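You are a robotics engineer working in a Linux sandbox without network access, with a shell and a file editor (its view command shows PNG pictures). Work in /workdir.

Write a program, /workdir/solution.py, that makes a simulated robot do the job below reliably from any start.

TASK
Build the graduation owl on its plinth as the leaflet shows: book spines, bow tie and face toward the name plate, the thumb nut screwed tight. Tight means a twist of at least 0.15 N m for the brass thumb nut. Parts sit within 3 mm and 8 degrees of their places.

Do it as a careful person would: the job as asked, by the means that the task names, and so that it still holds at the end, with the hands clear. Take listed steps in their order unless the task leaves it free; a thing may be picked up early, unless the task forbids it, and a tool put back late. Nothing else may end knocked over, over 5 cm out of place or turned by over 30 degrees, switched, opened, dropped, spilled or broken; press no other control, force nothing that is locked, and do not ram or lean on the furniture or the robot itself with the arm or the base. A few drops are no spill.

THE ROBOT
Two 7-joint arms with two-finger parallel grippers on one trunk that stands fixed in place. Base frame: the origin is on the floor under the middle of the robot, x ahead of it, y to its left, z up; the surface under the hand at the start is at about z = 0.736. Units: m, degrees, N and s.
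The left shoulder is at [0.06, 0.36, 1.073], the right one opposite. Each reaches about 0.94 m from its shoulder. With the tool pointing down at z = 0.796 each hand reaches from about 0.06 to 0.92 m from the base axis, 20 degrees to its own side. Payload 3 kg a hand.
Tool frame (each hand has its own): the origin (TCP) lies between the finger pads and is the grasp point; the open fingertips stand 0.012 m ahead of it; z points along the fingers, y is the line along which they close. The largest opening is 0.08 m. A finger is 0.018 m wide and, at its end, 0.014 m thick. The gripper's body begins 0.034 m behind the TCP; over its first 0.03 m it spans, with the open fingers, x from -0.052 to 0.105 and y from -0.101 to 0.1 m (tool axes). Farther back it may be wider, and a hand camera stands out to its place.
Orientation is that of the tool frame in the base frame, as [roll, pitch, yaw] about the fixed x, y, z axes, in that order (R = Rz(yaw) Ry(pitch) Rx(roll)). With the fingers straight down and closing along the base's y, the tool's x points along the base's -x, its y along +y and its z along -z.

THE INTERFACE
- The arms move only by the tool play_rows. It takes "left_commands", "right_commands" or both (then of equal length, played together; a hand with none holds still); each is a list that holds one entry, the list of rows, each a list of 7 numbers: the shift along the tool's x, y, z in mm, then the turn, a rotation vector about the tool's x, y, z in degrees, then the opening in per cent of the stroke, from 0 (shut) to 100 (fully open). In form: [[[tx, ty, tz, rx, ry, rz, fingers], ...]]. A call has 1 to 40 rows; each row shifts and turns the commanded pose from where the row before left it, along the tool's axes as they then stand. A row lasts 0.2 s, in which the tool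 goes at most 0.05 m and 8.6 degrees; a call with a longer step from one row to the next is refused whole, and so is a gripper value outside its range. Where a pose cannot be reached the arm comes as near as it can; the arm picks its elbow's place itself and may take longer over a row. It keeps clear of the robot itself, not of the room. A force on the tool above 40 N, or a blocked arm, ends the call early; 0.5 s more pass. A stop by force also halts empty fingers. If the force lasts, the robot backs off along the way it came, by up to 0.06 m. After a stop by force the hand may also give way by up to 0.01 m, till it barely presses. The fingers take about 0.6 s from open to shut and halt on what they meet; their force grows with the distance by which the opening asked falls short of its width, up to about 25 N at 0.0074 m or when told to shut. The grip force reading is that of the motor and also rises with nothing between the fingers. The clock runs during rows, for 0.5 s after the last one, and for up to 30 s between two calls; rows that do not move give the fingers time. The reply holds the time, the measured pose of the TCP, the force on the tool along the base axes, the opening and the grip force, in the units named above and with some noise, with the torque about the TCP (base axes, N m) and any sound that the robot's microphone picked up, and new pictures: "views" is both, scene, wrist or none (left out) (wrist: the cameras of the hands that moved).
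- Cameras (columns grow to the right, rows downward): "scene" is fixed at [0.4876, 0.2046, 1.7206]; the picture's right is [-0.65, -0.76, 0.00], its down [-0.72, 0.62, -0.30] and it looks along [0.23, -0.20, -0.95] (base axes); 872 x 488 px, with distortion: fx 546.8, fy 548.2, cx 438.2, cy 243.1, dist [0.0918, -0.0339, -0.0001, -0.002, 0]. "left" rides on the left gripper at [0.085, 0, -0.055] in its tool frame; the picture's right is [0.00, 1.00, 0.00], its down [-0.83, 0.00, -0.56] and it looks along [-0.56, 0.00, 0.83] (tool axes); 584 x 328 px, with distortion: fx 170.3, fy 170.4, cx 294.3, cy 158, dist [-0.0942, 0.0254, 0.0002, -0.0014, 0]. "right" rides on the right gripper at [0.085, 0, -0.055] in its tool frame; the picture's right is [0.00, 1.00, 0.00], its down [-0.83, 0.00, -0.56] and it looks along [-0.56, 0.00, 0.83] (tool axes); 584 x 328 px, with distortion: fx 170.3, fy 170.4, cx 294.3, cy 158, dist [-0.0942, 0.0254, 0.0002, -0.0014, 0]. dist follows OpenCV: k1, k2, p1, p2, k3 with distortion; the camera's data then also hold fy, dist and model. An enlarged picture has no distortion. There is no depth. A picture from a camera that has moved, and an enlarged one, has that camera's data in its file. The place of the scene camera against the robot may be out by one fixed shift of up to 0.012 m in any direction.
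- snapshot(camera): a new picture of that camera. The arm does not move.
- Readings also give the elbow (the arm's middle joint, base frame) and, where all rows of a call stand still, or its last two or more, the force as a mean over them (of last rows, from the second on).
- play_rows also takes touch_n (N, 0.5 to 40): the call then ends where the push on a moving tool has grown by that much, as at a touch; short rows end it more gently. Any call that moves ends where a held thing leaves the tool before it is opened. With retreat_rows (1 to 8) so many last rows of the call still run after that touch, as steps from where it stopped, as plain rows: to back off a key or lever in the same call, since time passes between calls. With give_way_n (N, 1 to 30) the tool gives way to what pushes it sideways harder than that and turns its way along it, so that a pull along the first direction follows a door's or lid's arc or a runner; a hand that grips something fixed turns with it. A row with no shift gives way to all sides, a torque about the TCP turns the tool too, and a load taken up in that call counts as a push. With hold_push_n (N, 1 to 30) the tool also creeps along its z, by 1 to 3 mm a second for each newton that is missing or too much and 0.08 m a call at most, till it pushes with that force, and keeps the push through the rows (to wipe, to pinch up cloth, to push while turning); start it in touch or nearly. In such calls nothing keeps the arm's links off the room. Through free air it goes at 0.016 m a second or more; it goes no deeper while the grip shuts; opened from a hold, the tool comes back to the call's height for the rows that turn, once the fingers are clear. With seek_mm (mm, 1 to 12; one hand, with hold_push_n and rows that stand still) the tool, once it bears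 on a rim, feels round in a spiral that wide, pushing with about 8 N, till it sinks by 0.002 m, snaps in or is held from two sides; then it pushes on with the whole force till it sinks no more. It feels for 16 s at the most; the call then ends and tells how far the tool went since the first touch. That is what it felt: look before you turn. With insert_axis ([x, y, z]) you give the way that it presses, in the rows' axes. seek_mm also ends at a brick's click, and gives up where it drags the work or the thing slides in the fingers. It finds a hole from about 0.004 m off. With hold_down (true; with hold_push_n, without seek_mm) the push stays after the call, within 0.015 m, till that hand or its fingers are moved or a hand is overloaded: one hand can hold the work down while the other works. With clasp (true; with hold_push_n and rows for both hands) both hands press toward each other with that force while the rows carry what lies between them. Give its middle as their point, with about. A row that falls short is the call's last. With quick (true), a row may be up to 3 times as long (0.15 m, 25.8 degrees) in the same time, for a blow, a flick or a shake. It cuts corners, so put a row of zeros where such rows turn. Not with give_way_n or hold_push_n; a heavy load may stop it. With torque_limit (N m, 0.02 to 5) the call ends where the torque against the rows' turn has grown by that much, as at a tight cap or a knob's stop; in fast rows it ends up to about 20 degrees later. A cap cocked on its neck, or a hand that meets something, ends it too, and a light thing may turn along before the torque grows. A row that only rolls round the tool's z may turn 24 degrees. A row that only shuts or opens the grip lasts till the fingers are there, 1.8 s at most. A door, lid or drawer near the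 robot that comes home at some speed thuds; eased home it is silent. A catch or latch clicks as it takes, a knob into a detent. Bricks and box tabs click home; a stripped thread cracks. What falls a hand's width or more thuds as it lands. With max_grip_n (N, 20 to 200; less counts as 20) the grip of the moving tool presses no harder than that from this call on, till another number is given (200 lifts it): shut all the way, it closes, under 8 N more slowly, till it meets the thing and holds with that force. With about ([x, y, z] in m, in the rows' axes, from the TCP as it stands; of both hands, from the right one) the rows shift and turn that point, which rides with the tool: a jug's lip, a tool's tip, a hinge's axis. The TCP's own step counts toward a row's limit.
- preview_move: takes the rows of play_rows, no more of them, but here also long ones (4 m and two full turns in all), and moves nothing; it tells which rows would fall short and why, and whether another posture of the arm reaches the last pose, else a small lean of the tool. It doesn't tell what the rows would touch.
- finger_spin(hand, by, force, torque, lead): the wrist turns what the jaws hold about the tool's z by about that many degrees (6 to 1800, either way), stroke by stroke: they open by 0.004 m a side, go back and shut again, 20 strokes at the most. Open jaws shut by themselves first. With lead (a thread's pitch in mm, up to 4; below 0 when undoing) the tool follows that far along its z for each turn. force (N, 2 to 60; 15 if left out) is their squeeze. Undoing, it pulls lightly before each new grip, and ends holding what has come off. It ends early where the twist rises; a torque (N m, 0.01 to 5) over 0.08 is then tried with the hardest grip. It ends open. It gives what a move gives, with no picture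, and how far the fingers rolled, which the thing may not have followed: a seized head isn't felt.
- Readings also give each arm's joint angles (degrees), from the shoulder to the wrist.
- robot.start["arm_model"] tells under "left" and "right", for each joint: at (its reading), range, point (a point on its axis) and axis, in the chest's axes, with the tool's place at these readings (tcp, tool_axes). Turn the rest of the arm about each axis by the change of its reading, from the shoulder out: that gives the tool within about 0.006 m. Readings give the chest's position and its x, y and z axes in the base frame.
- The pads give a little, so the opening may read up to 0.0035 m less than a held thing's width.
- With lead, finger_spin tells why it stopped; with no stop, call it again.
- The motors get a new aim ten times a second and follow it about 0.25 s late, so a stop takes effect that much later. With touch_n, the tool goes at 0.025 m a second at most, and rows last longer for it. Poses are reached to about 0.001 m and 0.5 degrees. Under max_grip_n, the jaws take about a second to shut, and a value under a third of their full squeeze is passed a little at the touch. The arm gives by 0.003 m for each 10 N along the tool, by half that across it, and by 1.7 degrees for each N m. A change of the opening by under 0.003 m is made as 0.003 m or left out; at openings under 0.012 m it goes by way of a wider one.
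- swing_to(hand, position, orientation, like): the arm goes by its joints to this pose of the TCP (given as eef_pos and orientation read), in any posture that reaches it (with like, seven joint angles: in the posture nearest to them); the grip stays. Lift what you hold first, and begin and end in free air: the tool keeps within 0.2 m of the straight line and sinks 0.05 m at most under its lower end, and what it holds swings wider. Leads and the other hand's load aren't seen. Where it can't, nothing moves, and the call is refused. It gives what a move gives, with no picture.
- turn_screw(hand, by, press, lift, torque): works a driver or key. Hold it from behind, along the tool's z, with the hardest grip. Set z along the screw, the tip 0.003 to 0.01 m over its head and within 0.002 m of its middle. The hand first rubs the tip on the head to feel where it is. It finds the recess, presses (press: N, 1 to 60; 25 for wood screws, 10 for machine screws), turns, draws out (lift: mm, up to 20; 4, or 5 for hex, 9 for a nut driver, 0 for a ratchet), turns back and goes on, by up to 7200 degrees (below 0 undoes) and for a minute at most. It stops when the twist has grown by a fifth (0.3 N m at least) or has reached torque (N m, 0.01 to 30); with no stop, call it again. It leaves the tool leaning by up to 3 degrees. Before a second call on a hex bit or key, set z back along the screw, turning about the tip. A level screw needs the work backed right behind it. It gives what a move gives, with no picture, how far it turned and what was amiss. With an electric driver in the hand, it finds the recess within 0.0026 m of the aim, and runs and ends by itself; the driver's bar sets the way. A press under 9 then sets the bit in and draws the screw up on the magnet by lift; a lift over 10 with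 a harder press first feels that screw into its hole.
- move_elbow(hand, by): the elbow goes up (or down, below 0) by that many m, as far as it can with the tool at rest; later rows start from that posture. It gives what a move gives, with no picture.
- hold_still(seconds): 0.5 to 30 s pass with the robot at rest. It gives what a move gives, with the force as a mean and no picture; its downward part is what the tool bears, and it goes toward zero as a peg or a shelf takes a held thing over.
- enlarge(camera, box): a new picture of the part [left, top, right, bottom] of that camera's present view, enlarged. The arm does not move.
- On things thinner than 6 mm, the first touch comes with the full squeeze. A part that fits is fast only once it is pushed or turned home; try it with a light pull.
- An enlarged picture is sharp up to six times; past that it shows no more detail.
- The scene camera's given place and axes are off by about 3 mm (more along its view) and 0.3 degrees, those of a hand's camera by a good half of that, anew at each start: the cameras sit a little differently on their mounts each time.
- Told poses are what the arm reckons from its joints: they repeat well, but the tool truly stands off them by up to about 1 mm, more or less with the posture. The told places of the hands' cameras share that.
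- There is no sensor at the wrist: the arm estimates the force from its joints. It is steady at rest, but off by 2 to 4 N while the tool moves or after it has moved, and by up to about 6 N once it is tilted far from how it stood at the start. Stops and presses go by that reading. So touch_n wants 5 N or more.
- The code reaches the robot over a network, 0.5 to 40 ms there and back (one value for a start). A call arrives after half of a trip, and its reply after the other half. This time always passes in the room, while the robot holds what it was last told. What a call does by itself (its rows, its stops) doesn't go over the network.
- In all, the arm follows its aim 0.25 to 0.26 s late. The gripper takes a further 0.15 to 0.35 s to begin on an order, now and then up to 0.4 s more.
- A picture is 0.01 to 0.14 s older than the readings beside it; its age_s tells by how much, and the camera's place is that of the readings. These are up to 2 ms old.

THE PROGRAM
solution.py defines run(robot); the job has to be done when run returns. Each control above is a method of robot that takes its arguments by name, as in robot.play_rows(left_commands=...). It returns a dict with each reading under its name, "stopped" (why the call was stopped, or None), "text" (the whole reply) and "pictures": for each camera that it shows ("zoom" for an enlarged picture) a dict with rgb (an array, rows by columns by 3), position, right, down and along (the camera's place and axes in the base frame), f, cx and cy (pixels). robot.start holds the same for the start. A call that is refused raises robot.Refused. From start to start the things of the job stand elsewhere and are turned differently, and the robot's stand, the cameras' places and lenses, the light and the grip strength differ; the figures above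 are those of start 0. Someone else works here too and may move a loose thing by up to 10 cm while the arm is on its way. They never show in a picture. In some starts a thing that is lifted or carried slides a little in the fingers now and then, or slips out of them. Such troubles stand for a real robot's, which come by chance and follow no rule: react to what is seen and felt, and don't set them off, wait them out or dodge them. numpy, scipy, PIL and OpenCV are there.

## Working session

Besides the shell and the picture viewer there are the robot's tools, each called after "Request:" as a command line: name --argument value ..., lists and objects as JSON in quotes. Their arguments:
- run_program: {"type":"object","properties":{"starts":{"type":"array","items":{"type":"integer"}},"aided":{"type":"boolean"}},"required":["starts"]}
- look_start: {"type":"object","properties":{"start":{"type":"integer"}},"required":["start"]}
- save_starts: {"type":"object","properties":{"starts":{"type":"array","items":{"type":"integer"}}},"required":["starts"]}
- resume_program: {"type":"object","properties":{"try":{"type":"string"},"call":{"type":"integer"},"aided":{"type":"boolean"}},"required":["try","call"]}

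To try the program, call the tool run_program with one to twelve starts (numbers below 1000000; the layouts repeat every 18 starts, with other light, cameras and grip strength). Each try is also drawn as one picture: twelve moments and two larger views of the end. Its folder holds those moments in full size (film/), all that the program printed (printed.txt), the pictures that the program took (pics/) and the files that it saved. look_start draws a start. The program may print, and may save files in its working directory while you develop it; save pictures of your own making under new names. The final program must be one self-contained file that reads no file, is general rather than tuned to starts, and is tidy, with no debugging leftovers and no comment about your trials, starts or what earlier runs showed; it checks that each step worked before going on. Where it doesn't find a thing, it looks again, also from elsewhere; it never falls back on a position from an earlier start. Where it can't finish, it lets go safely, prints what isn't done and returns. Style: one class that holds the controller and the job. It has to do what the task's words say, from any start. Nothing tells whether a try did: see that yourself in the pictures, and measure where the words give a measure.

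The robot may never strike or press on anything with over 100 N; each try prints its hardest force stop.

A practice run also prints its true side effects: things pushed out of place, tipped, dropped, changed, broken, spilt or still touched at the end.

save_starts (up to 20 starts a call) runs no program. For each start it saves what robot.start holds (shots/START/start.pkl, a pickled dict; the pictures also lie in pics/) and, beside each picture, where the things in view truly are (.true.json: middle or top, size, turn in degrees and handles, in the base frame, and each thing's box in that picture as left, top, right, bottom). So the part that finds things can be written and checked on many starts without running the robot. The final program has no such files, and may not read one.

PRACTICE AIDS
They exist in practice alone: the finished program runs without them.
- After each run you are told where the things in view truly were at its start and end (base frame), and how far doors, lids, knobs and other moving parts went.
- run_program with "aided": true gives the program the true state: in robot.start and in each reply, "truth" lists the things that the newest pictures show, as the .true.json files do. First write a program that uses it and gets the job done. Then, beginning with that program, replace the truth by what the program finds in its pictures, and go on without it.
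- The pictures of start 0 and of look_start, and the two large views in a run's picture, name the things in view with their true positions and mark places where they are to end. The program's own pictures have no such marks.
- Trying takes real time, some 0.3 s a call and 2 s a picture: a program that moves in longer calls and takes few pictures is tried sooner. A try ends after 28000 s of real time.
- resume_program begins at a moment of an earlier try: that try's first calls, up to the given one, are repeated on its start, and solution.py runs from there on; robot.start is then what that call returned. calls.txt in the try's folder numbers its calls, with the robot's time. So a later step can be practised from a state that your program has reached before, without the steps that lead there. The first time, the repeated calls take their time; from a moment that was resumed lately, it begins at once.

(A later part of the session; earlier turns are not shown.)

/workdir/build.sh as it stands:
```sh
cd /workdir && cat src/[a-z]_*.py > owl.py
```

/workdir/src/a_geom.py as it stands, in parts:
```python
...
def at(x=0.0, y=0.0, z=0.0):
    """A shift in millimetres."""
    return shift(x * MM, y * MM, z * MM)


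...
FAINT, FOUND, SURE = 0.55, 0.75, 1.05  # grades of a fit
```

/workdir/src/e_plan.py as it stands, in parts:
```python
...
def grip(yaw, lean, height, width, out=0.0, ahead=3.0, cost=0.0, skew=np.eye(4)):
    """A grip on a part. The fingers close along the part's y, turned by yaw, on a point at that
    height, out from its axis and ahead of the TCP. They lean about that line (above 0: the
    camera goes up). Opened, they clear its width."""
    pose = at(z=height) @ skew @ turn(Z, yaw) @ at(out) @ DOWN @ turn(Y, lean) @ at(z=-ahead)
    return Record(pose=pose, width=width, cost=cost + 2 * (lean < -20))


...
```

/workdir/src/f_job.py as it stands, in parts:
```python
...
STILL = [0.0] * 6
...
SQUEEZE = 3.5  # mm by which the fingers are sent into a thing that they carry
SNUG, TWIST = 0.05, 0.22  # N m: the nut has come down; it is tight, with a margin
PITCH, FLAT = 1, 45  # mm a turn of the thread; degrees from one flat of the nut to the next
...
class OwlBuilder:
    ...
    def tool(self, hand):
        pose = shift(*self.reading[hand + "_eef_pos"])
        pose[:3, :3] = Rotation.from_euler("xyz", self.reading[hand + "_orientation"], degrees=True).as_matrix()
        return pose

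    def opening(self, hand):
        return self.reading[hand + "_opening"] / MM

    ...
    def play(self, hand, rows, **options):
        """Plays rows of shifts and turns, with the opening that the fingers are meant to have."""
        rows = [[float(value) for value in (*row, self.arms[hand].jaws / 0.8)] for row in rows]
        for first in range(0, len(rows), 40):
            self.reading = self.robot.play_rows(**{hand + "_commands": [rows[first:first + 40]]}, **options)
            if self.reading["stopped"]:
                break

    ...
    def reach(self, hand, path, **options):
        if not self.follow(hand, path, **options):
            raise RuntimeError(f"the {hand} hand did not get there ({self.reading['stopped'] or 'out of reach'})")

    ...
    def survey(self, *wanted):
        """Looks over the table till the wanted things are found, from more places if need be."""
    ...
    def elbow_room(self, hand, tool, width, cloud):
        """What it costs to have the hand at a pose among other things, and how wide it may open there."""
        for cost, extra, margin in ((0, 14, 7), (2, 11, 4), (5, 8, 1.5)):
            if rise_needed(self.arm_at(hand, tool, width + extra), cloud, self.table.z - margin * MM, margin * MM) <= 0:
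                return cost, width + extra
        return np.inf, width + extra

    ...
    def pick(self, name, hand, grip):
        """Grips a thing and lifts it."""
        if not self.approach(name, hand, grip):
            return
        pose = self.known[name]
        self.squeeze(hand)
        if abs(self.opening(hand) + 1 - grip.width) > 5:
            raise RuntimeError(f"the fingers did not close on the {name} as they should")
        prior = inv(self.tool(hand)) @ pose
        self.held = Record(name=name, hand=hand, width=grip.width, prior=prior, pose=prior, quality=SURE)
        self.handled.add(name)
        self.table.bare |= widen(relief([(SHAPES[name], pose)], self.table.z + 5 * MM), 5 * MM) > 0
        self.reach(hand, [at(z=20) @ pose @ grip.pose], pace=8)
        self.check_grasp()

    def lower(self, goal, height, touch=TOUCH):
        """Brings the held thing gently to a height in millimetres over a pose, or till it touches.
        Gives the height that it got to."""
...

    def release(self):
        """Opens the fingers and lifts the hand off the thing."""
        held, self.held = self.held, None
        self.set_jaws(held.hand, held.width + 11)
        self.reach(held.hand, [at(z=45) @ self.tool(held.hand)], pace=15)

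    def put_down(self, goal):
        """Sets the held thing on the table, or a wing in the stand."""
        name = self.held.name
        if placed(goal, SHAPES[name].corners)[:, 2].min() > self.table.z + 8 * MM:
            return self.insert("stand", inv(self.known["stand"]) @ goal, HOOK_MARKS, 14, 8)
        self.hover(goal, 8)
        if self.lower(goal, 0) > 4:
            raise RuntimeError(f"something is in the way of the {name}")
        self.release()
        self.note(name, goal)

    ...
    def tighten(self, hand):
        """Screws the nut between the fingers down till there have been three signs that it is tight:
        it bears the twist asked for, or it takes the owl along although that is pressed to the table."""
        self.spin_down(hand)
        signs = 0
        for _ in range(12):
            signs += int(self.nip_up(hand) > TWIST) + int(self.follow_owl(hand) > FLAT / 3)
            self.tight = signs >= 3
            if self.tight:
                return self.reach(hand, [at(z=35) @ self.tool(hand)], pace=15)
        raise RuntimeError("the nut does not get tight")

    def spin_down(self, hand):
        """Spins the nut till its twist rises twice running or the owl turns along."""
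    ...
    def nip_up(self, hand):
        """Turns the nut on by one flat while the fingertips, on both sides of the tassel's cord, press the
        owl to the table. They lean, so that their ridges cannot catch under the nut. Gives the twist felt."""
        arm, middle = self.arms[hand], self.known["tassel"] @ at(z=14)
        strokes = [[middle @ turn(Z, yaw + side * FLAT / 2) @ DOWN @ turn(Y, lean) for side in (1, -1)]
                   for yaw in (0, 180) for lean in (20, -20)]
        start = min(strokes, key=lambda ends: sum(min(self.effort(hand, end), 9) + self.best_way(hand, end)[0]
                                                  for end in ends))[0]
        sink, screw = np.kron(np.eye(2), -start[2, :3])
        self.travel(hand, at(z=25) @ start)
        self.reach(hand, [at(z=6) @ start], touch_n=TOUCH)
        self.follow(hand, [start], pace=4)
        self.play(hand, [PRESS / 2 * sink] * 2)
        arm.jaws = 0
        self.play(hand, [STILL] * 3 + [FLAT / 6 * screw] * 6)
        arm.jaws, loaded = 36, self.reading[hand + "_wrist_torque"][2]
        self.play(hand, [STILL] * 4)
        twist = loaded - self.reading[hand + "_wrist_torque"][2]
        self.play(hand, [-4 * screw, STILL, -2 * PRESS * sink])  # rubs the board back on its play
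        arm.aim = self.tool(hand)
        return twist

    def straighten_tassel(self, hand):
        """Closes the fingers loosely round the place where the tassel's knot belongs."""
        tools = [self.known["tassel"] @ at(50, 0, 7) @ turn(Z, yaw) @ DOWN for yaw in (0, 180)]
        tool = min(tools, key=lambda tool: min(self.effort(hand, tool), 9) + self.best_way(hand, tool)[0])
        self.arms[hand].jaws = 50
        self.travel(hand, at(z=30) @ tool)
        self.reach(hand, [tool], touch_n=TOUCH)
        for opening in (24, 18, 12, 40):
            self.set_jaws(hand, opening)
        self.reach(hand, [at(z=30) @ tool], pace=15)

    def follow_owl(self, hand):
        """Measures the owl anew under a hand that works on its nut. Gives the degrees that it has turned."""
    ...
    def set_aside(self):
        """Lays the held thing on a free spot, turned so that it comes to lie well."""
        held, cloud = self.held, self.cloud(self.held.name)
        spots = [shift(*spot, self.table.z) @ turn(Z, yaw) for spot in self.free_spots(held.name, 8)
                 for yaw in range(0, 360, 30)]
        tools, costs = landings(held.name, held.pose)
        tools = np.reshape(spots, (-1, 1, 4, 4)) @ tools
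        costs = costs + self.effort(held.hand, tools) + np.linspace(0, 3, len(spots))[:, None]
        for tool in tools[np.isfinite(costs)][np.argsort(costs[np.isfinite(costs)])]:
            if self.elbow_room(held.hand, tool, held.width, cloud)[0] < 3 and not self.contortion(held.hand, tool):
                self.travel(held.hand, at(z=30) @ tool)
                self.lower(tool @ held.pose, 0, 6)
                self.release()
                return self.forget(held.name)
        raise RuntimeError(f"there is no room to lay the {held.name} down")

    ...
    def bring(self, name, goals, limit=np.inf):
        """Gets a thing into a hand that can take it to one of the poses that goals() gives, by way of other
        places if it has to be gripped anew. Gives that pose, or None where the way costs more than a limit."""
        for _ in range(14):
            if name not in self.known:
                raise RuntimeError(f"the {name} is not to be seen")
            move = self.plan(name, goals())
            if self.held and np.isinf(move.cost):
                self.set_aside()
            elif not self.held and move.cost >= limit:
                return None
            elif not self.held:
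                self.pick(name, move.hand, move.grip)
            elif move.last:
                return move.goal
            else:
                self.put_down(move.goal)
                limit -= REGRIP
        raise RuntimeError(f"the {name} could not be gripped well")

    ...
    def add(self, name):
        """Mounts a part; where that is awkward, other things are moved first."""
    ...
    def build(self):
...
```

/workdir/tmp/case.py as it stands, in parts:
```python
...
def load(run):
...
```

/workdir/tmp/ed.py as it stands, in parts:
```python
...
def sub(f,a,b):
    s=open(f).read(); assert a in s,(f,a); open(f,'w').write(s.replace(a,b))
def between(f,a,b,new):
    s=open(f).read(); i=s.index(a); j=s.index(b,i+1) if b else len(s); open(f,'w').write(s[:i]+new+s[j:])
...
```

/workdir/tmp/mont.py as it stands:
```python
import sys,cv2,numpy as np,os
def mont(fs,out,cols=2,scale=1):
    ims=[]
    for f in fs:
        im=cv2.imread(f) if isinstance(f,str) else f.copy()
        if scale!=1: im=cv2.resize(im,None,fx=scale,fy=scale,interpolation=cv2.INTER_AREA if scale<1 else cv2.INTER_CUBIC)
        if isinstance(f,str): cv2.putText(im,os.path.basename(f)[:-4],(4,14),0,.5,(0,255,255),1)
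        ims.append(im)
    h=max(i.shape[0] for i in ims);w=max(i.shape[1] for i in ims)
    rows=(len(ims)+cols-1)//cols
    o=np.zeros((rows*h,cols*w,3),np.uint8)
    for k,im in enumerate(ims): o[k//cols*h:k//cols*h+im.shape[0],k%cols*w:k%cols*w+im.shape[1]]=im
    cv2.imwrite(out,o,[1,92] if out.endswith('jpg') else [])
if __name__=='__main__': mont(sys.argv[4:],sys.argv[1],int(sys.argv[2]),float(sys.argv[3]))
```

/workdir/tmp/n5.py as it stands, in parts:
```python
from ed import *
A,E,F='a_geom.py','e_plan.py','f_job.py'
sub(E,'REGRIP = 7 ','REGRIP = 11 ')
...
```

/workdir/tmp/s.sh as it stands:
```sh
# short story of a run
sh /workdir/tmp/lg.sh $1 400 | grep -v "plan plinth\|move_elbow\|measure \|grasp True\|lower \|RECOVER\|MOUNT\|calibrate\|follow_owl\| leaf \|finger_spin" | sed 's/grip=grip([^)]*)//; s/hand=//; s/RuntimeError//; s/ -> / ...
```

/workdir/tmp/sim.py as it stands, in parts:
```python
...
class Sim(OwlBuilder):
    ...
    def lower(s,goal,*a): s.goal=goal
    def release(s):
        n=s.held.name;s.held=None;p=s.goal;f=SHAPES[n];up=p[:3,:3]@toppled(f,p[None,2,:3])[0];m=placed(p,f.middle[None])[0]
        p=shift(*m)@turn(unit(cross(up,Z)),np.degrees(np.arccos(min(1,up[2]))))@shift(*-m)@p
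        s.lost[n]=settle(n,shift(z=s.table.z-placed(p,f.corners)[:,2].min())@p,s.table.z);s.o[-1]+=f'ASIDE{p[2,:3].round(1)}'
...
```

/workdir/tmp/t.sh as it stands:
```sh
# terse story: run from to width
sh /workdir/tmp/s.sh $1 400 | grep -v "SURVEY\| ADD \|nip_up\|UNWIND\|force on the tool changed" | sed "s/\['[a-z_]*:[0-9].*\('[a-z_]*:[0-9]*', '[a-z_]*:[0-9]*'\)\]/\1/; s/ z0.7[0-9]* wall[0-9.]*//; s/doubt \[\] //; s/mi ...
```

```bash
cd /workdir; awk '$1>=388 && $1<=470' runs/036_start1006/log.txt | grep -v "leaf " | cut -c1-230; ls runs/036_start1006/pics | awk -F_ '$1>=415 && $1<=460' | grep png | tr '\n' ' '; grep "measure wing\|measure second" runs/030_start16/log.txt | cut -c1-120|head -4
```

```text
 388  565  plan second wing -> cost=inf 0s
 388  565  FISH_OUT second wing
 388  565   plan second wing -> cost=26.19 hand=left grip=grip(z[ 0.7 -0.3 -0.6] x[ 0.6 -0.2  0.8] at[-12.    8.3  37.2]) goal=(909.3,46.0,750.5 y2.9 t0.0) last=True 0s
 391  576   measure second wing #59 q1.53 (908.9,47.5,750.3 y2.8 t0.4) moved [-0.4  1.5 -0.1  0.4  0.1 -0.2] err[1.1 -0.0 0.7 y-0 T0]
 394  579   measure second wing #60 q1.46 (908.7,47.3,750.2 y2.8 t0.3) moved [-0.2 -0.2 -0.1 -0.1  0.   0. ] err[0.9 -0.1 0.6 y-0 T0]
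 397  585   RAISED RuntimeError('the fingers did not close on the second wing as they should') ['fish_out:1962', 'pick:1682']
 397  585 RECOVER
 399  588 SURVEY second wing
 415  599  UNWIND left
 442  614  identify 4s z0.7507 wall0.61 doubt [] missing [] #61 q0.97
 442  614 ADD second wing
 442  614  plan second wing -> cost=inf 0s
 442  614  CLEAR_WAY .. second wing ..
 442  614   plan second wing -> cost=inf 0s
 442  614  plan second wing -> cost=inf 1s
 442  614  plan nut -> cost=0.00 hand=left grip=grip(z[ 0.  0. -1.] x[-0.7 -0.7 -0. ] at[-0.  -0.  14.5]) goal=(674.5,58.7,750.7 y1.7 t0.0) last=True 0s
 442  614  plan plinth -> cost=0.00 hand=left grip=grip(z[ 0.  0. -1.] x[-1.  0. -0.] at[ -0.   0. 170.]) goal=(747.5,212.5,750.7 y60.0 t0.0) last=True 0s
 442  614  plan plinth -> cost=0.67 hand=left grip=grip(z[ 0.   0.3 -0.9] x[0.  0.9 0.3] at[ -0.   -0.7 169.9]) goal=(782.5,57.5,750.7 y-75.0 t0.0) last=True 0s
 442  614  plan plinth -> cost=0.00 hand=left grip=grip(z[-0. -0. -1.] x[ 0.  1. -0.] at[  0.   0. 170.]) goal=(672.5,162.5,750.7 y75.0 t0.0) last=True 0s
 442  614  plan plinth -> cost=0.00 hand=left grip=grip(z[-0. -0. -1.] x[ 0.  1. -0.] at[  0.   0. 170.]) goal=(667.5,320.0,750.7 y90.0 t0.0) last=True 0s
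 442  614  plan plinth -> cost=0.08 hand=left grip=grip(z[ 0.  0. -1.] x[-1.  0. -0.] at[ -0.   0. 170.]) goal=(797.5,275.0,750.7 y60.0 t0.0) last=True 0s
 442  614  plan plinth -> cost=1.13 hand=left grip=grip(z[ 0.3  0.  -0.9] x[-0.9  0.  -0.3] at[ -0.7   0.  169.9]) goal=(672.5,-150.0,750.7 y-45.0 t0.0) last=True 0s
 442  614  plan plinth -> cost=0.67 hand=left grip=grip(z[-0.  -0.3 -0.9] x[ 0.   0.9 -0.3] at[  0.    0.7 169.9]) goal=(782.5,57.5,750.7 y90.0 t0.0) last=True 0s
 442  614  plan plinth -> cost=0.00 hand=left grip=grip(z[ 0.  0. -1.] x[-1.  0. -0.] at[ -0.   0. 170.]) goal=(672.5,162.5,750.7 y-105.0 t0.0) last=True 0s
 442  614  plan plinth -> cost=0.00 hand=left grip=grip(z[ 0.  0. -1.] x[-1.  0. -0.] at[ -0.   0. 170.]) goal=(667.5,320.0,750.7 y45.0 t0.0) last=True 0s
 442  614  plan plinth -> cost=0.00 hand=left grip=grip(z[ 0.  0. -1.] x[-1.  0. -0.] at[ -0.   0. 170.]) goal=(747.5,212.5,750.7 y-90.0 t0.0) last=True 0s
 442  614  BRING_IN_REACH done [144, 144, 144, 144, 144, 144, 144, 144, 144, 144, 144]
 442  614  plan second wing -> cost=inf 0s
 442  614  FISH_OUT second wing
 442  614   plan second wing -> cost=27.09 hand=left grip=grip(z[ 0.7 -0.3 -0.6] x[ 0.6 -0.2  0.8] at[-12.    8.3  37.2]) goal=(908.7,47.2,750.5 y2.8 t0.0) last=True 1s
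 446  638   RAISED RuntimeError('the second wing is not where it was') ['fish_out:1962', 'pick:1677', 'approach:1657', 'check_surroundings:1481', 'miss:1459']
 446  638 RECOVER
 447  640 SURVEY second wing
 463  651  UNWIND left
416_zoom.png 421_zoom.png 423_zoom.png 430_left.png 431_zoom.png 434_zoom.png 441_zoom.png 442_zoom.png 443_zoom.png 444_zoom.png 445_zoom.png 446_zoom.png 447_left.png 449_zoom.png 450_zoom.png 451_zoom.png 452_zoom.png 453_zoom.png 454_zoom.png 455_left.png 
```

```bash
cd /workdir; python tmp/mont.py tmp/a.jpg 2 1 runs/036_start1006/pics/430_left.png runs/036_start1006/pics/434_zoom.png; sh tmp/t.sh 030_start16 0 900 110 | grep -i "wing" | head -12; python - <<'E'
import json,glob,numpy as np
for k in range(36):
    f=glob.glob(f'/workdir/shots/{k}/pics/*scene*.true.json')+glob.glob(f'/workdir/shots/{k}/*scene*.true.json')
    j=json.load(open(f[0]));L=j if isinstance(j,list) else j.get('things') or list(j.values())[0]
    r=[(round(min(np.linalg.norm(np.array(t['centre'])-(0.06,s*.36,1.073)) for s in(1,-1)),3),t['name'][-9:]) for t in L if 'box' not in t['name'] and 'tray' not in t['name'] and 'shirt' not in t['name']]
    r=[(float(a),b) for a,b in sorted(r)[::-1] if a>.9]
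    if r: print(k,k%18,r)
E
```

```text
4 4 [(0.916, 'ie collar'), (0.912, 'thumb nut')]
5 5 [(0.923, 'owl head')]
6 6 [(0.95, 'oden book')]
8 8 [(0.924, 'thumb nut')]
10 10 [(0.911, 'ie collar'), (0.905, 'owl wing')]
11 11 [(0.91, 'oden book')]
12 12 [(0.926, 'ie collar')]
13 13 [(0.908, 'thumb nut'), (0.904, 'oden book')]
14 14 [(0.914, 'oden book')]
15 15 [(0.928, 'owl head'), (0.906, 'thumb nut')]
16 16 [(0.936, 'owl wing'), (0.906, 'owl body')]
18 0 [(0.906, 'rtarboard')]
22 4 [(0.915, 'ie collar'), (0.911, 'thumb nut')]
23 5 [(0.925, 'owl head')]
24 6 [(0.948, 'oden book')]
26 8 [(0.925, 'thumb nut')]
28 10 [(0.912, 'ie collar'), (0.906, 'owl wing')]
29 11 [(0.915, 'oden book')]
30 12 [(0.925, 'ie collar')]
31 13 [(0.904, 'thumb nut')]
32 14 [(0.915, 'oden book')]
33 15 [(0.933, 'owl head'), (0.911, 'thumb nut')]
34 16 [(0.946, 'owl wing'), (0.907, 'owl body')]
```

View /workdir/tmp/a.jpg

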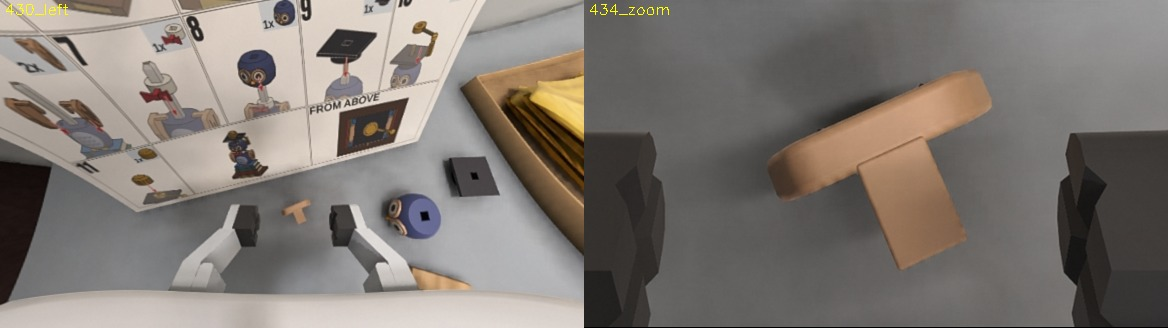

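```bash
cd /workdir; sh tmp/t.sh 036_start1000 100 1200 170 | grep -v "plan \|PUT_DOWN"; grep "tass" runs/036_start1000/log.txt | grep -o "^ *[0-9]* \|tass\[[^]]*\]" | tr '\n' ' ' | grep -o "[0-9]* *tass[^]]*\]" | tail -5
```

```text
116 RAISED ('the blue book is not where it was') 'measure:1470', 'miss:1459'
160 identify 8s #21 q0.79
160 CLEAR_WAY .. blue book ..
160 BRING_IN_REACH done [147, 144, 144, 144, 144, 144, 144, 144, 144, 144, 144]
160 FISH_OUT blue book
173 grasp False #24 q1.60 moved [-1.8 0.7 0.7 0.5 0.2 4.2] (719.4,119.1,751.2 y-111.2 t0.8) err[0.4 1.2 -0.8 y-0 T1] op51.2
173 SET_ASIDE
178 RAISED ('the blue book is not to be seen') ['add:1910', 'bring:1881']
220 identify 4s #25 q0.78
275 BRING_IN_REACH done [38]
318 BRING_IN_REACH done [25]
333 INJECT DROP second wing (751.8,1.8,767.7 y63.9 t3.8)
336 RAISED ('the second wing has slipped out of the hand') 'reach:1135', 'follow:1129'
379 identify 22s doubt ['second wing'] #57 q0.81
383 examine second wing #58 q0.95 (750.7,-3.2,735.0 y62.1 t65.5) err[0.5 -1.5 -0.5 y0 T67]
430 BRING_IN_REACH done [40, 18, 19, 26, 25, 22, 22, 25, 20, 19, 21]
437 follow FAILED right (891.1,-151.9,754.8 y4.5 t145.0) aim (890.8,-154.3,750.1 y3.8 t145.0)  [-1.3, 3.8, 9.7]
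437 RAISED ('the right hand did not get there (out of reach)') 'approach:1672', 'reach:1136'
438 follow FAILED right (891.0,-154.8,799.7 y3.9 t145.0) aim (891.1,-151.9,804.8 y4.5 t145.0)  [0.1, 2.4, 3.4]
480 identify 4s #73 q0.94
587 BRING_IN_REACH done [16]
599 INJECT DROP tassel (697.8,52.7,813.9 y-96.6 t9.0)
602 RAISED ('the tassel has slipped out of the hand') 'reach:1135', 'follow:1129'
644 identify 9s #107 q0.89
644 FISH_OUT tassel
656 grasp False #110 q1.68 moved [0.5 1. -1. 1.4 -0.2 1.6] (726.2,24.0,762.1 y-35.5 t90.0) err[1.2 1.9 -0.5 y1 T90] op61.1
656 SET_ASIDE
658 follow FAILED left (691.8,321.5,762.8 y-120.2 t119.8) aim (691.7,321.4,760.5 y-120.0 t120.0)  [-2.9, 0.3, 0.5]
660 RAISED ('the tassel is not to be seen') ['add:1910', 'bring:1881']
702 identify 6s #111 q0.87
702 FISH_OUT tassel
713 SET_ASIDE
717 follow FAILED left (636.2,101.7,757.0 y89.9 t132.0) aim (636.6,102.2,754.5 y90.0 t132.0)  [2.7, -0.3, 1.6]
719 RAISED ('the tassel is not to be seen') ['add:1910', 'bring:1881']
763 identify 13s #115 q0.87
763 FISH_OUT tassel
773 SET_ASIDE
777 RAISED ('the tassel is not to be seen') ['add:1910', 'bring:1881']
820 identify 9s #119 q0.88
820 FISH_OUT tassel
832 SET_ASIDE
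838 RAISED ('the tassel is not to be seen') ['add:1910', 'bring:1881']
880 identify 7s #123 q0.87
880 FISH_OUT tassel
891 SET_ASIDE
897 RAISED ('the tassel is not to be seen') ['add:1910', 'bring:1881']
941 identify 8s #127 q0.86
941 FISH_OUT tassel
950 RAISED ('the fingers did not close on the tassel as they should') ['fish_out:1962', 'pick:1682']
993 identify 20s doubt ['tassel'] #130 q0.88
998 examine tassel #131 q1.55 (725.1,143.3,742.7 y78.7 t90.0) err[-0.6 1.6 -0.5 y-0 T91]
998 FISH_OUT tassel
1011 SET_ASIDE
1014 follow FAILED left (690.5,320.7,771.8 y-119.4 t117.0) aim (690.8,320.3,770.2 y-120.0 t117.0)  [-2.5, -0.4, -0.3]
1016 RAISED ('the tassel is not to be seen') ['add:1910', 'bring:1881']
1058 identify 14s doubt ['tassel'] #135 q0.84
1065 examine tassel #136 q0.70 (680.9,326.2,737.0 y-25.0 t26.9) err[1.1 3.1 -0.6 y-3 T29]
1072 CLEAR_WAY .. tassel ..
1072 BRING_IN_REACH done [147, 144, 144, 144, 144, 144, 144, 144, 144, 144, 144]
1072 FISH_OUT tassel
1079 follow FAILED left (707.8,317.7,767.4 y-119.6 t169.5) aim  [1.1, 0.5, 27.0]
1081 RAISED ('the fingers did not close on the tassel as they should') ['fish_out:1962', 'pick:1682']
1082 follow FAILED left (701.9,316.7,799.3 y-119.5 t169.5) aim (708.5,318.2,816.5 y-119.6 t169.5)  [-0.9, -0.4, -2.3]
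1123 identify 6s #141 q0.86
1123 CLEAR_WAY .. tassel ..
1123 SHIFT_TO plinth ..
1140 BRING_IN_REACH done [147, 13, 15, 11, 15, 8, 8, 10, 10, 0, 7]
1197 follow FAILED right (659.9,104.4,941.1 y-135.4 t179.9) aim (660.0,104.5,939.9 y-135.2 t179.8)  [0.7, -0.5, 0.1]
1197 TIGHTEN right
880  tass[-13.4 51.5 -11.8 y141 T91]
941  tass[2.7 0.2 -3.6 y0 T91]
993  tass[1.5 0.0 -3.8 y-1 T91]
1058  tass[0.6 4.2 -0.6 y-1 T29]
1123  tass[-1.2 0.2 -0.6 y1 T29]
```

```bash
cd /workdir; sh tmp/t.sh 036_start1007 56 900 170 | grep -v "plan \|PUT_DOWN"; grep -B4 "turned in the hand\|plinth has slipped" runs/036_start1007/log.txt | cut -c1-220; sh tmp/t.sh 036_start1004 56 1000 150 | grep  "INJECT\|RAISED\|FISH\|ASIDE\|examine"
```

```text
60 RAISED ('the nut is not where it was') 'check_surroundings:1481', 'miss:1459'
60 BRING_IN_REACH done [49, 42, 35, 27, 23, 32, 30, 29, 33, 32, 31]
101 identify 2s #3 q1.21
101 SHIFT_TO plinth ..
115 grasp False #7 q1.48 moved [0.8 -0.7 0.8 0.1 0.4 0.2] (775.2,45.5,758.8 y120.2 t0.3) err[0.7 0.3 0.3 y0 T0] op9.9
121 BRING_IN_REACH done [49, 42, 34, 18, 29, 26, 14, 33, 25, 24, 30]
161 grasp FAIL #19 q-0.21 moved [0. 0. 0. -0. -0. 0.] (584.1,396.4,764.0 y129.4 t0.0) err[0.1 0.4 -1.0 y0 T0] op53.4
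161 RAISED ('the green book has turned in the hand') 'pick:1688', 'check_grasp:1510'
162 SET_ASIDE
207 identify 3s #20 q0.93
220 grasp False #23 q1.17 moved [-1. -0.9 -0.3 -0. -0.2 -0.7] (662.4,179.5,765.1 y30.5 t0.5) err[0.4 0.5 0.1 y-0 T0] op53.4
288 grasp False #43 q1.48 moved [0. -0.1 0.9 -2.1 -2.1 2.4] (774.3,45.2,915.5 y116.3 t2.2) err[0.5 0.2 1.5 y0 T2] op53.4
305 SHIFT_TO plinth ..
318 !! play_rows ['stopped in row 11 (left hand): the held thing left the tool] 
318 RAISED ('the plinth has slipped out of the hand') 'reach:1135', 'follow:1129'
318 BRING_IN_REACH done [157, 30, 29, 43, 15, 29, 26, 149, 47, 37, 55]
362 identify 15s #52 q1.04
362 SHIFT_TO plinth ..
379 BRING_IN_REACH done [174, 30, 29, 17, 37, 26, 149, 156, 30, 150, 144]
410 BRING_IN_REACH done [11]
436 BRING_IN_REACH done [36, 29, 28, 31, 30]
536 BRING_IN_REACH done [15]
600 INJECT DROP nut (618.3,343.9,972.7 y-90.4 t0.1)
601 !! play_rows ['heard: thud'] 
603 RAISED ('the nut has slipped out of the hand') 'reach:1135', 'follow:1129'
644 identify 3s doubt ['nut'] #120 q0.73
649 examine nut #121 q0.92 (592.3,339.6,760.9 y-172.3 t180.0) err[-9.7 -2.4 -4.6 y-1 T113]
649 FISH_OUT nut
660 SET_ASIDE
664 RAISED ('the nut is not to be seen') ['add:1910', 'bring:1881']
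706 identify 5s doubt ['nut'] #125 q0.79
712 examine nut #126 q0.87 (704.1,119.4,758.3 y150.3 t90.0) err[-0.2 -0.1 1.3 y0 T88]
712 FISH_OUT nut
723 !! play_rows ['stopped in row 5 (left hand): the held thing left the tool] 
723 RAISED ('the nut has slipped out of the hand') 'reach:1135', 'follow:1129'
765 identify 4s doubt ['nut'] #129 q0.80
771 examine nut #130 q1.24 (698.6,109.0,746.0 y20.7 t0.0) err[-0.4 -1.0 0.4 y5 T0]
812 follow FAILED left (660.0,271.2,953.4 y89.6 t179.4) aim (660.3,270.5,953.2 y89.7 t179.3)  [1.6, -1.0, 0.3]
812 TIGHTEN left
844 STRAIGHT -10
853 STRAIGHT -20
 148  210  UNWIND left
 153  219  measure green book #17 q1.74 (584.2,396.0,744.9 y129.5 t0.1) moved [ 0.9  0.8 -0.3 -0.1  0.  -0.1] err[0.2 1.0 -0.1 y0 T0]
 155  222  measure green book #18 q1.74 (584.2,395.8,744.8 y129.4 t0.3) moved [-0.1 -0.2 -0.2 -0.2  0.1 -0.1] err[0.2 0.8 -0.2 y0 T0]
 161  230  grasp FAIL #19 q-0.21 moved [ 0.  0.  0. -0. -0.  0.] (584.1,396.4,764.0 y129.4 t0.0) err[0.1 0.4 -1.0 y0 T0] op53.4
 161  230  RAISED RuntimeError('the green book has turned in the hand') ['add:1910', 'bring:1888', 'pick:1688', 'check_grasp:1510']
--
 317  452  grasp True #51 q1.50 moved [-0.7 -0.5 -0.1  0.1 -0.2  0.1] (774.0,44.9,766.2 y118.7 t0.2) err[0.8 1.0 0.7 y-0 T0] op9.9
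 317  452  plan plinth -> cost=0.59 hand=left grip=grip(z[-0.  -0.3 -0.9] x[ 0.  -0.9  0.3] at[ -0.    0.5 169.7]) goal=(740.0,270.0,746.0 y-90.0 t0.0) last=True 0s
 317  452  PUT_DOWN (740.0,270.0,746.0 y-90.0 t0.0)
 318  455   !! play_rows ['stopped in row 11 (left hand): the held thing left the tool; the commanded pose is now the measured one'] 
 318  455   RAISED RuntimeError('the plinth has slipped out of the hand') ['put_down:1716', 'hover:1698', 'travel:1218', 'reach:1135', 'follow:1129']
83 INJECT DROP red book (622.7,214.9,747.6 y120.2 t0.4)
86 RAISED ('the red book has slipped out of the hand') 'reach:1135', 'follow:1129'
392 RAISED ('the head is not where it was') 'measure:1470', 'miss:1459'
449 INJECT DROP head (836.7,326.0,843.4 y-113.8 t45.9)
452 RAISED ('the head has slipped out of the hand') 'reach:1135', 'follow:1129'
499 examine head #90 q1.46 (911.5,389.4,733.3 y43.5 t0.0) err[-0.2 0.1 -0.7 y-1 T0]
541 INJECT DROP mortarboard (813.4,283.5,960.4 y90.6 t0.1)
544 RAISED ('the mortarboard has slipped out of the hand') 'reach:1135', 'follow:1129'
678 INJECT DROP nut (729.8,282.1,960.5 y-59.2 t0.4)
681 RAISED ('the nut has slipped out of the hand') 'reach:1135', 'follow:1129'
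727 examine nut None 
781 examine nut None 
781 RAISED ('the nut is not to be seen') ['add:1910', 'bring:1881']
832 examine nut None 
888 examine nut None 
888 RAISED ('the nut is not to be seen') ['add:1910', 'bring:1881']
935 examine nut None 
989 examine nut None 
989 RAISED ('the nut is not to be seen') ['add:1910', 'bring:1881']
```

```bash
cd /workdir; python tmp/mont.py tmp/a.jpg 2 .9 runs/036_start1007/ov/019.jpg runs/036_start1007/ov/023.jpg runs/036_start1007/pics/06[0-9]_zoom.png runs/036_start1007/pics/06[0-9]_left.png;  ls runs/036_start1007/pics/06[0-9]*png
```

```text
runs/036_start1007/pics/061_zoom.png
runs/036_start1007/pics/066_left.png
runs/036_start1007/pics/067_zoom.png
```

View /workdir/tmp/a.jpg

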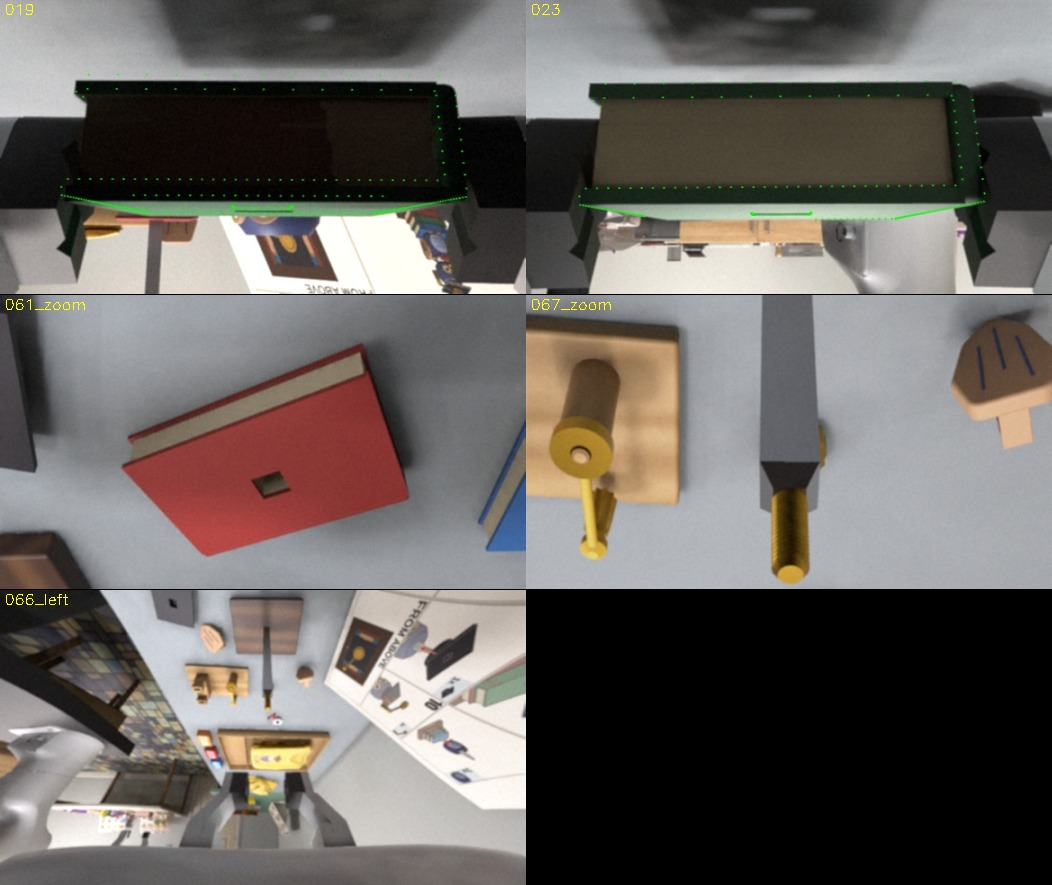

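```bash
cd /workdir/tmp; cat > n6.py <<'E'
from ed import *
A,E,F='a_geom.py','e_plan.py','f_job.py'
sub(F,'''        self.spin_down(hand)
        signs = 0
''','''        self.spin_down(hand)
        self.straighten_tassel(hand)
        signs = 0
''')
sub(F,'''        """Closes the fingers loosely round the place where the tassel's knot belongs."""''','''        """Closes the fingers loosely round the place of the tassel's knot, which creeps while the nut is spun."""''')
sub(F,'''        self.reach(hand, [at(z=30) @ tool], pace=15)
''','''        self.reach(hand, [at(z=30) @ tool], pace=15)
        self.follow_owl(hand)
''')
sub(F,'SNUG, TWIST = 0.05, 0.22  # N m: the nut has come down; it is tight, with a margin','SNUG, TWIST = 0.05, 0.33  # N m: the nut has come down; it is tight, allowing for the fingertips\' rubbing')
between(F,'        self.play(hand, [STILL] * 3 + [FLAT','        self.play(hand, [-4','''        self.play(hand, [STILL] * 3)
        torques = []
        for _ in range(3):
            self.play(hand, [FLAT / 6 * screw] * 2)
            torques.append(self.reading[hand + "_wrist_torque"][2])
        arm.jaws = 36
        self.play(hand, [STILL] * 4)
        twist = max(torques) - self.reading[hand + "_wrist_torque"][2]
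''')
sub(F,'''            if name not in self.known:
                raise RuntimeError(f"the {name} is not to be seen")
''','''            if name not in self.known:
                self.survey(name)
            if name not in self.known:
                raise RuntimeError(f"the {name} is not to be seen")
''')
between(F,'''        if abs(self.opening(hand) + 1 - grip.width) > 5:''','''        self.table.bare |=''','''        self.handled.add(name)
        width, prior = self.opening(hand) + 1, inv(self.tool(hand)) @ pose
        if 3.5 < width < grip.width + 5:
            self.held = Record(name=name, hand=hand, width=width, prior=prior, pose=prior, quality=SURE)
        if not self.held or width < grip.width - 5:
            raise RuntimeError(f"the fingers did not close on the {name} as they should")
''')
sub(F,'''    def release(self):
        """Opens the fingers and lifts the hand off the thing."""''','''    def release(self, extra=11):
        """Opens the fingers by some millimetres and lifts the hand off the thing."""''')
sub(F,'held.width + 11)','held.width + extra)')
sub(F,'''                self.release()
                return self.forget''','''                self.release(20)
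                return self.forget''')
sub(F,'self.elbow_room(held.hand, tool, held.width, cloud)[0] < 3','self.elbow_room(held.hand, tool, held.width + 9, cloud)[0] < 3')
build()
E
python n6.py; cd ..; sed -i 's/def release(s):/def release(s,*a):/' tmp/sim.py; grep -h " grasp " runs/036*/log.txt | grep -o "op[0-9.]*$" | cut -c3- | sort -n | awk '{k=int($1+.5);c[k]++}END{for(k=0;k<80;k++)if(c[k])printf "%d:%d ",k,c[k]}'; echo;  awk '$1>=644 && $1<=1125' runs/036_start1000/log.txt | grep "plan tassel.*cost=[0-9]\|grasp\|measure" | cut -c1-200 | sed 's/goal=//; s/moved \[[^]]*\]//'
```

```text
5:2 10:15 19:12 20:6 23:4 24:11 26:12 34:4 35:31 41:4 51:5 52:4 53:16 54:24 55:32 56:8 60:1 61:1 67:4 68:6 76:4 
 644  890   plan tassel -> cost=24.91 hand=left grip=grip(z[ 0.1  1.  -0.3] x[0.1 0.2 1. ] at[20.3 -7.9  0.6]) (725.2,20.9,742.7 y-33.6 t90.0) last=True 0s
 648  909   measure tassel #108 q1.83 (725.3,24.4,743.6 y-33.4 t90.4)  err[1.0 1.6 0.5 y1 T91]
 650  912   measure tassel #109 q1.76 (725.1,24.4,743.3 y-33.6 t90.6)  err[0.8 1.6 0.1 y0 T91]
 656  920   grasp False #110 q1.68  (726.2,24.0,762.1 y-35.5 t90.0) err[1.2 1.9 -0.5 y1 T90] op61.1
 702  957   plan tassel -> cost=33.82 hand=left grip=grip(z[-0.  -0.3  1. ] x[0.1 1.  0.3] at[ 46.4   0.  -15.3]) (715.8,338.6,738.5 y165.8 t179.2) last=True 0s
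 706  975   measure tassel #112 q1.70 (716.9,340.4,739.6 y166.6 t179.4)  err[-0.4 2.3 0.4 y1 T180]
 708  977   measure tassel #113 q1.68 (716.7,340.4,739.6 y166.3 t179.6)  err[-0.5 2.4 0.6 y0 T180]
 713  984   grasp True #114 q1.54  (716.9,339.1,758.8 y165.8 t179.9) err[-0.3 2.2 -0.1 y-0 T180] op10.4
 763 1026   plan tassel -> cost=34.28 hand=right grip=grip(z[0.  0.3 1. ] x[ 0.  -1.   0.3] at[ 46.4   0.  -15.3]) (678.6,118.0,735.5 y-168.9 t178.9) last=True 1s
 766 1044   measure tassel #116 q1.78 (678.4,116.2,737.9 y-168.7 t179.2)  err[-4.1 9.1 -3.4 y14 T117]
 768 1046   measure tassel #117 q1.67 (678.4,116.1,737.8 y-168.7 t179.4)  err[-4.1 9.0 -3.4 y14 T117]
 773 1053   grasp True #118 q1.39  (678.5,116.0,757.9 y-168.7 t179.4) err[1.1 -3.0 -1.3 y-1 T180] op10.4
 820 1093   plan tassel -> cost=26.94 hand=left grip=grip(z[-0.5 -0.   0.8] x[0.8 0.  0.5] at[ -0.2   0.  -11.1]) (646.8,118.8,738.5 y-9.8 t179.2) last=True 0s
 824 1116   measure tassel #120 q1.64 (646.7,120.8,738.3 y-10.2 t179.1)  err[5.3 12.1 -4.1 y-11 T126]
 826 1118   measure tassel #121 q1.63 (647.0,120.7,738.7 y-10.2 t179.9)  err[5.5 12.0 -3.4 y-11 T126]
 832 1126   grasp True #122 q1.53  (648.1,120.3,759.2 y-11.0 t179.7) err[1.5 0.3 -0.7 y-0 T180] op19.8
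 880 1164   plan tassel -> cost=33.70 hand=left grip=grip(z[-0.  -0.3  1. ] x[0.1 1.  0.3] at[ 46.4   0.  -15.3]) (733.6,174.2,738.5 y112.5 t179.2) last=True 0s
 884 1184   measure tassel #124 q1.78 (733.0,176.2,739.4 y112.6 t179.5)  err[-13.9 53.4 -10.6 y142 T91]
 886 1186   measure tassel #125 q1.74 (732.8,176.3,739.2 y112.7 t179.5)  err[-14.1 53.5 -10.9 y142 T91]
 891 1193   grasp True #126 q1.70  (732.4,175.6,759.1 y112.4 t179.4) err[0.4 1.9 -0.1 y0 T180] op10.1
 941 1238   plan tassel -> cost=16.04 hand=left grip=grip(z[ 0.2 -0.8 -0.6] x[ 0.1  0.6 -0.8] at[17.3 11.8  5.5]) (712.5,147.1,739.5 y-2.5 t89.7) last=True 0s
 945 1256   measure tassel #128 q1.80 (710.4,148.9,742.2 y-2.7 t91.4)  err[0.6 1.9 -0.5 y0 T91]
 947 1259   measure tassel #129 q1.81 (710.7,149.3,745.1 y-2.8 t91.1)  err[0.8 2.2 2.0 y0 T91]
 998 1315   plan tassel -> cost=14.30 hand=left grip=grip(z[ 0.1 -1.  -0.3] x[-0.1 -0.3  1. ] at[19.   7.7  6. ]) (725.1,143.3,742.7 y78.7 t90.0) last=True 0s
1003 1326   measure tassel #132 q1.82 (726.6,142.3,743.8 y78.5 t90.6)  err[0.9 0.5 0.7 y-0 T91]
1005 1329   measure tassel #133 q1.75 (725.9,142.4,742.8 y78.3 t90.4)  err[0.4 0.7 -0.3 y-1 T91]
1011 1338   grasp True #134 q1.70  (726.8,142.1,763.6 y78.4 t89.8) err[1.2 0.4 -0.9 y0 T91] op60.1
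1065 1403  plan tassel -> cost=21.50 hand=left grip=grip(z[-0.9  0.  -0.5] x[-0.5  0.   0.9] at[ 6.   0.4 11.2]) (725.5,156.3,737.0 y59.1 t26.9) last=False 1s
1070 1412  measure tassel #137 q1.76 (680.2,326.4,738.3 y-22.3 t26.0)  err[0.2 2.8 0.4 y-0 T29]
1072 1414  measure tassel #138 q1.70 (680.0,326.0,738.5 y-22.0 t28.8)  err[-0.5 1.5 1.1 y0 T29]
1072 1414   plan tassel -> cost=9.70 hand=left grip=grip(z[-0.5  0.  -0.9] x[-0. -1.  0.] at[25.7  0.7 -0.3]) (680.0,326.0,738.5 y-22.0 t28.8) last=True 0s
1075 1446   measure tassel #139 q1.71 (679.7,324.4,739.5 y-21.9 t28.7)  err[-0.8 -0.1 1.9 y0 T29]
1077 1449   measure tassel #140 q1.72 (679.7,324.4,739.0 y-21.5 t28.3)  err[-0.7 0.0 1.2 y0 T29]
1123 1484  plan tassel -> cost=1.37 hand=left grip=grip(z[-0.3  0.  -1. ] x[-1.   0.   0.3] at[-0.4  0.4 12.6]) (665.8,320.7,737.0 y-31.5 t26.9) last=True 0s
```

```bash
cd /workdir; ls; wc -l src/*.py; sh build.sh; diff owl.py solution.py | head -20; cat tmp/cfg.txt; ls -d tries/* 2>/dev/null | tail
```

```text
__pycache__
build.sh
dev.py
lib.py
owl.py
pics
runs
shots
solution.py
src
start0
tmp
   338 src/a_geom.py
    80 src/b_view.py
   180 src/c_see.py
   157 src/d_find.py
   283 src/e_plan.py
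  1043 src/f_job.py
  2081 total
1051c1051
< SNUG, TWIST = 0.05, 0.33  # N m: the nut has come down; it is tight, allowing for the fingertips' rubbing
---
> SNUG, TWIST = 0.05, 0.22  # N m: the nut has come down; it is tight, with a margin
1681,1685c1681
<         self.handled.add(name)
<         width, prior = self.opening(hand) + 1, inv(self.tool(hand)) @ pose
<         if 3.5 < width < grip.width + 5:
<             self.held = Record(name=name, hand=hand, width=width, prior=prior, pose=prior, quality=SURE)
<         if not self.held or width < grip.width - 5:
---
>         if abs(self.opening(hand) + 1 - grip.width) > 5:
1686a1683,1685
>         prior = inv(self.tool(hand)) @ pose
>         self.held = Record(name=name, hand=hand, width=grip.width, prior=prior, pose=prior, quality=SURE)
>         self.handled.add(name)
1706,1707c1705,1706
<     def release(self, extra=11):
<         """Opens the fingers by some millimetres and lifts the hand off the thing."""
---
dict(p=0.12,nut=.5,tassel=.35)
```

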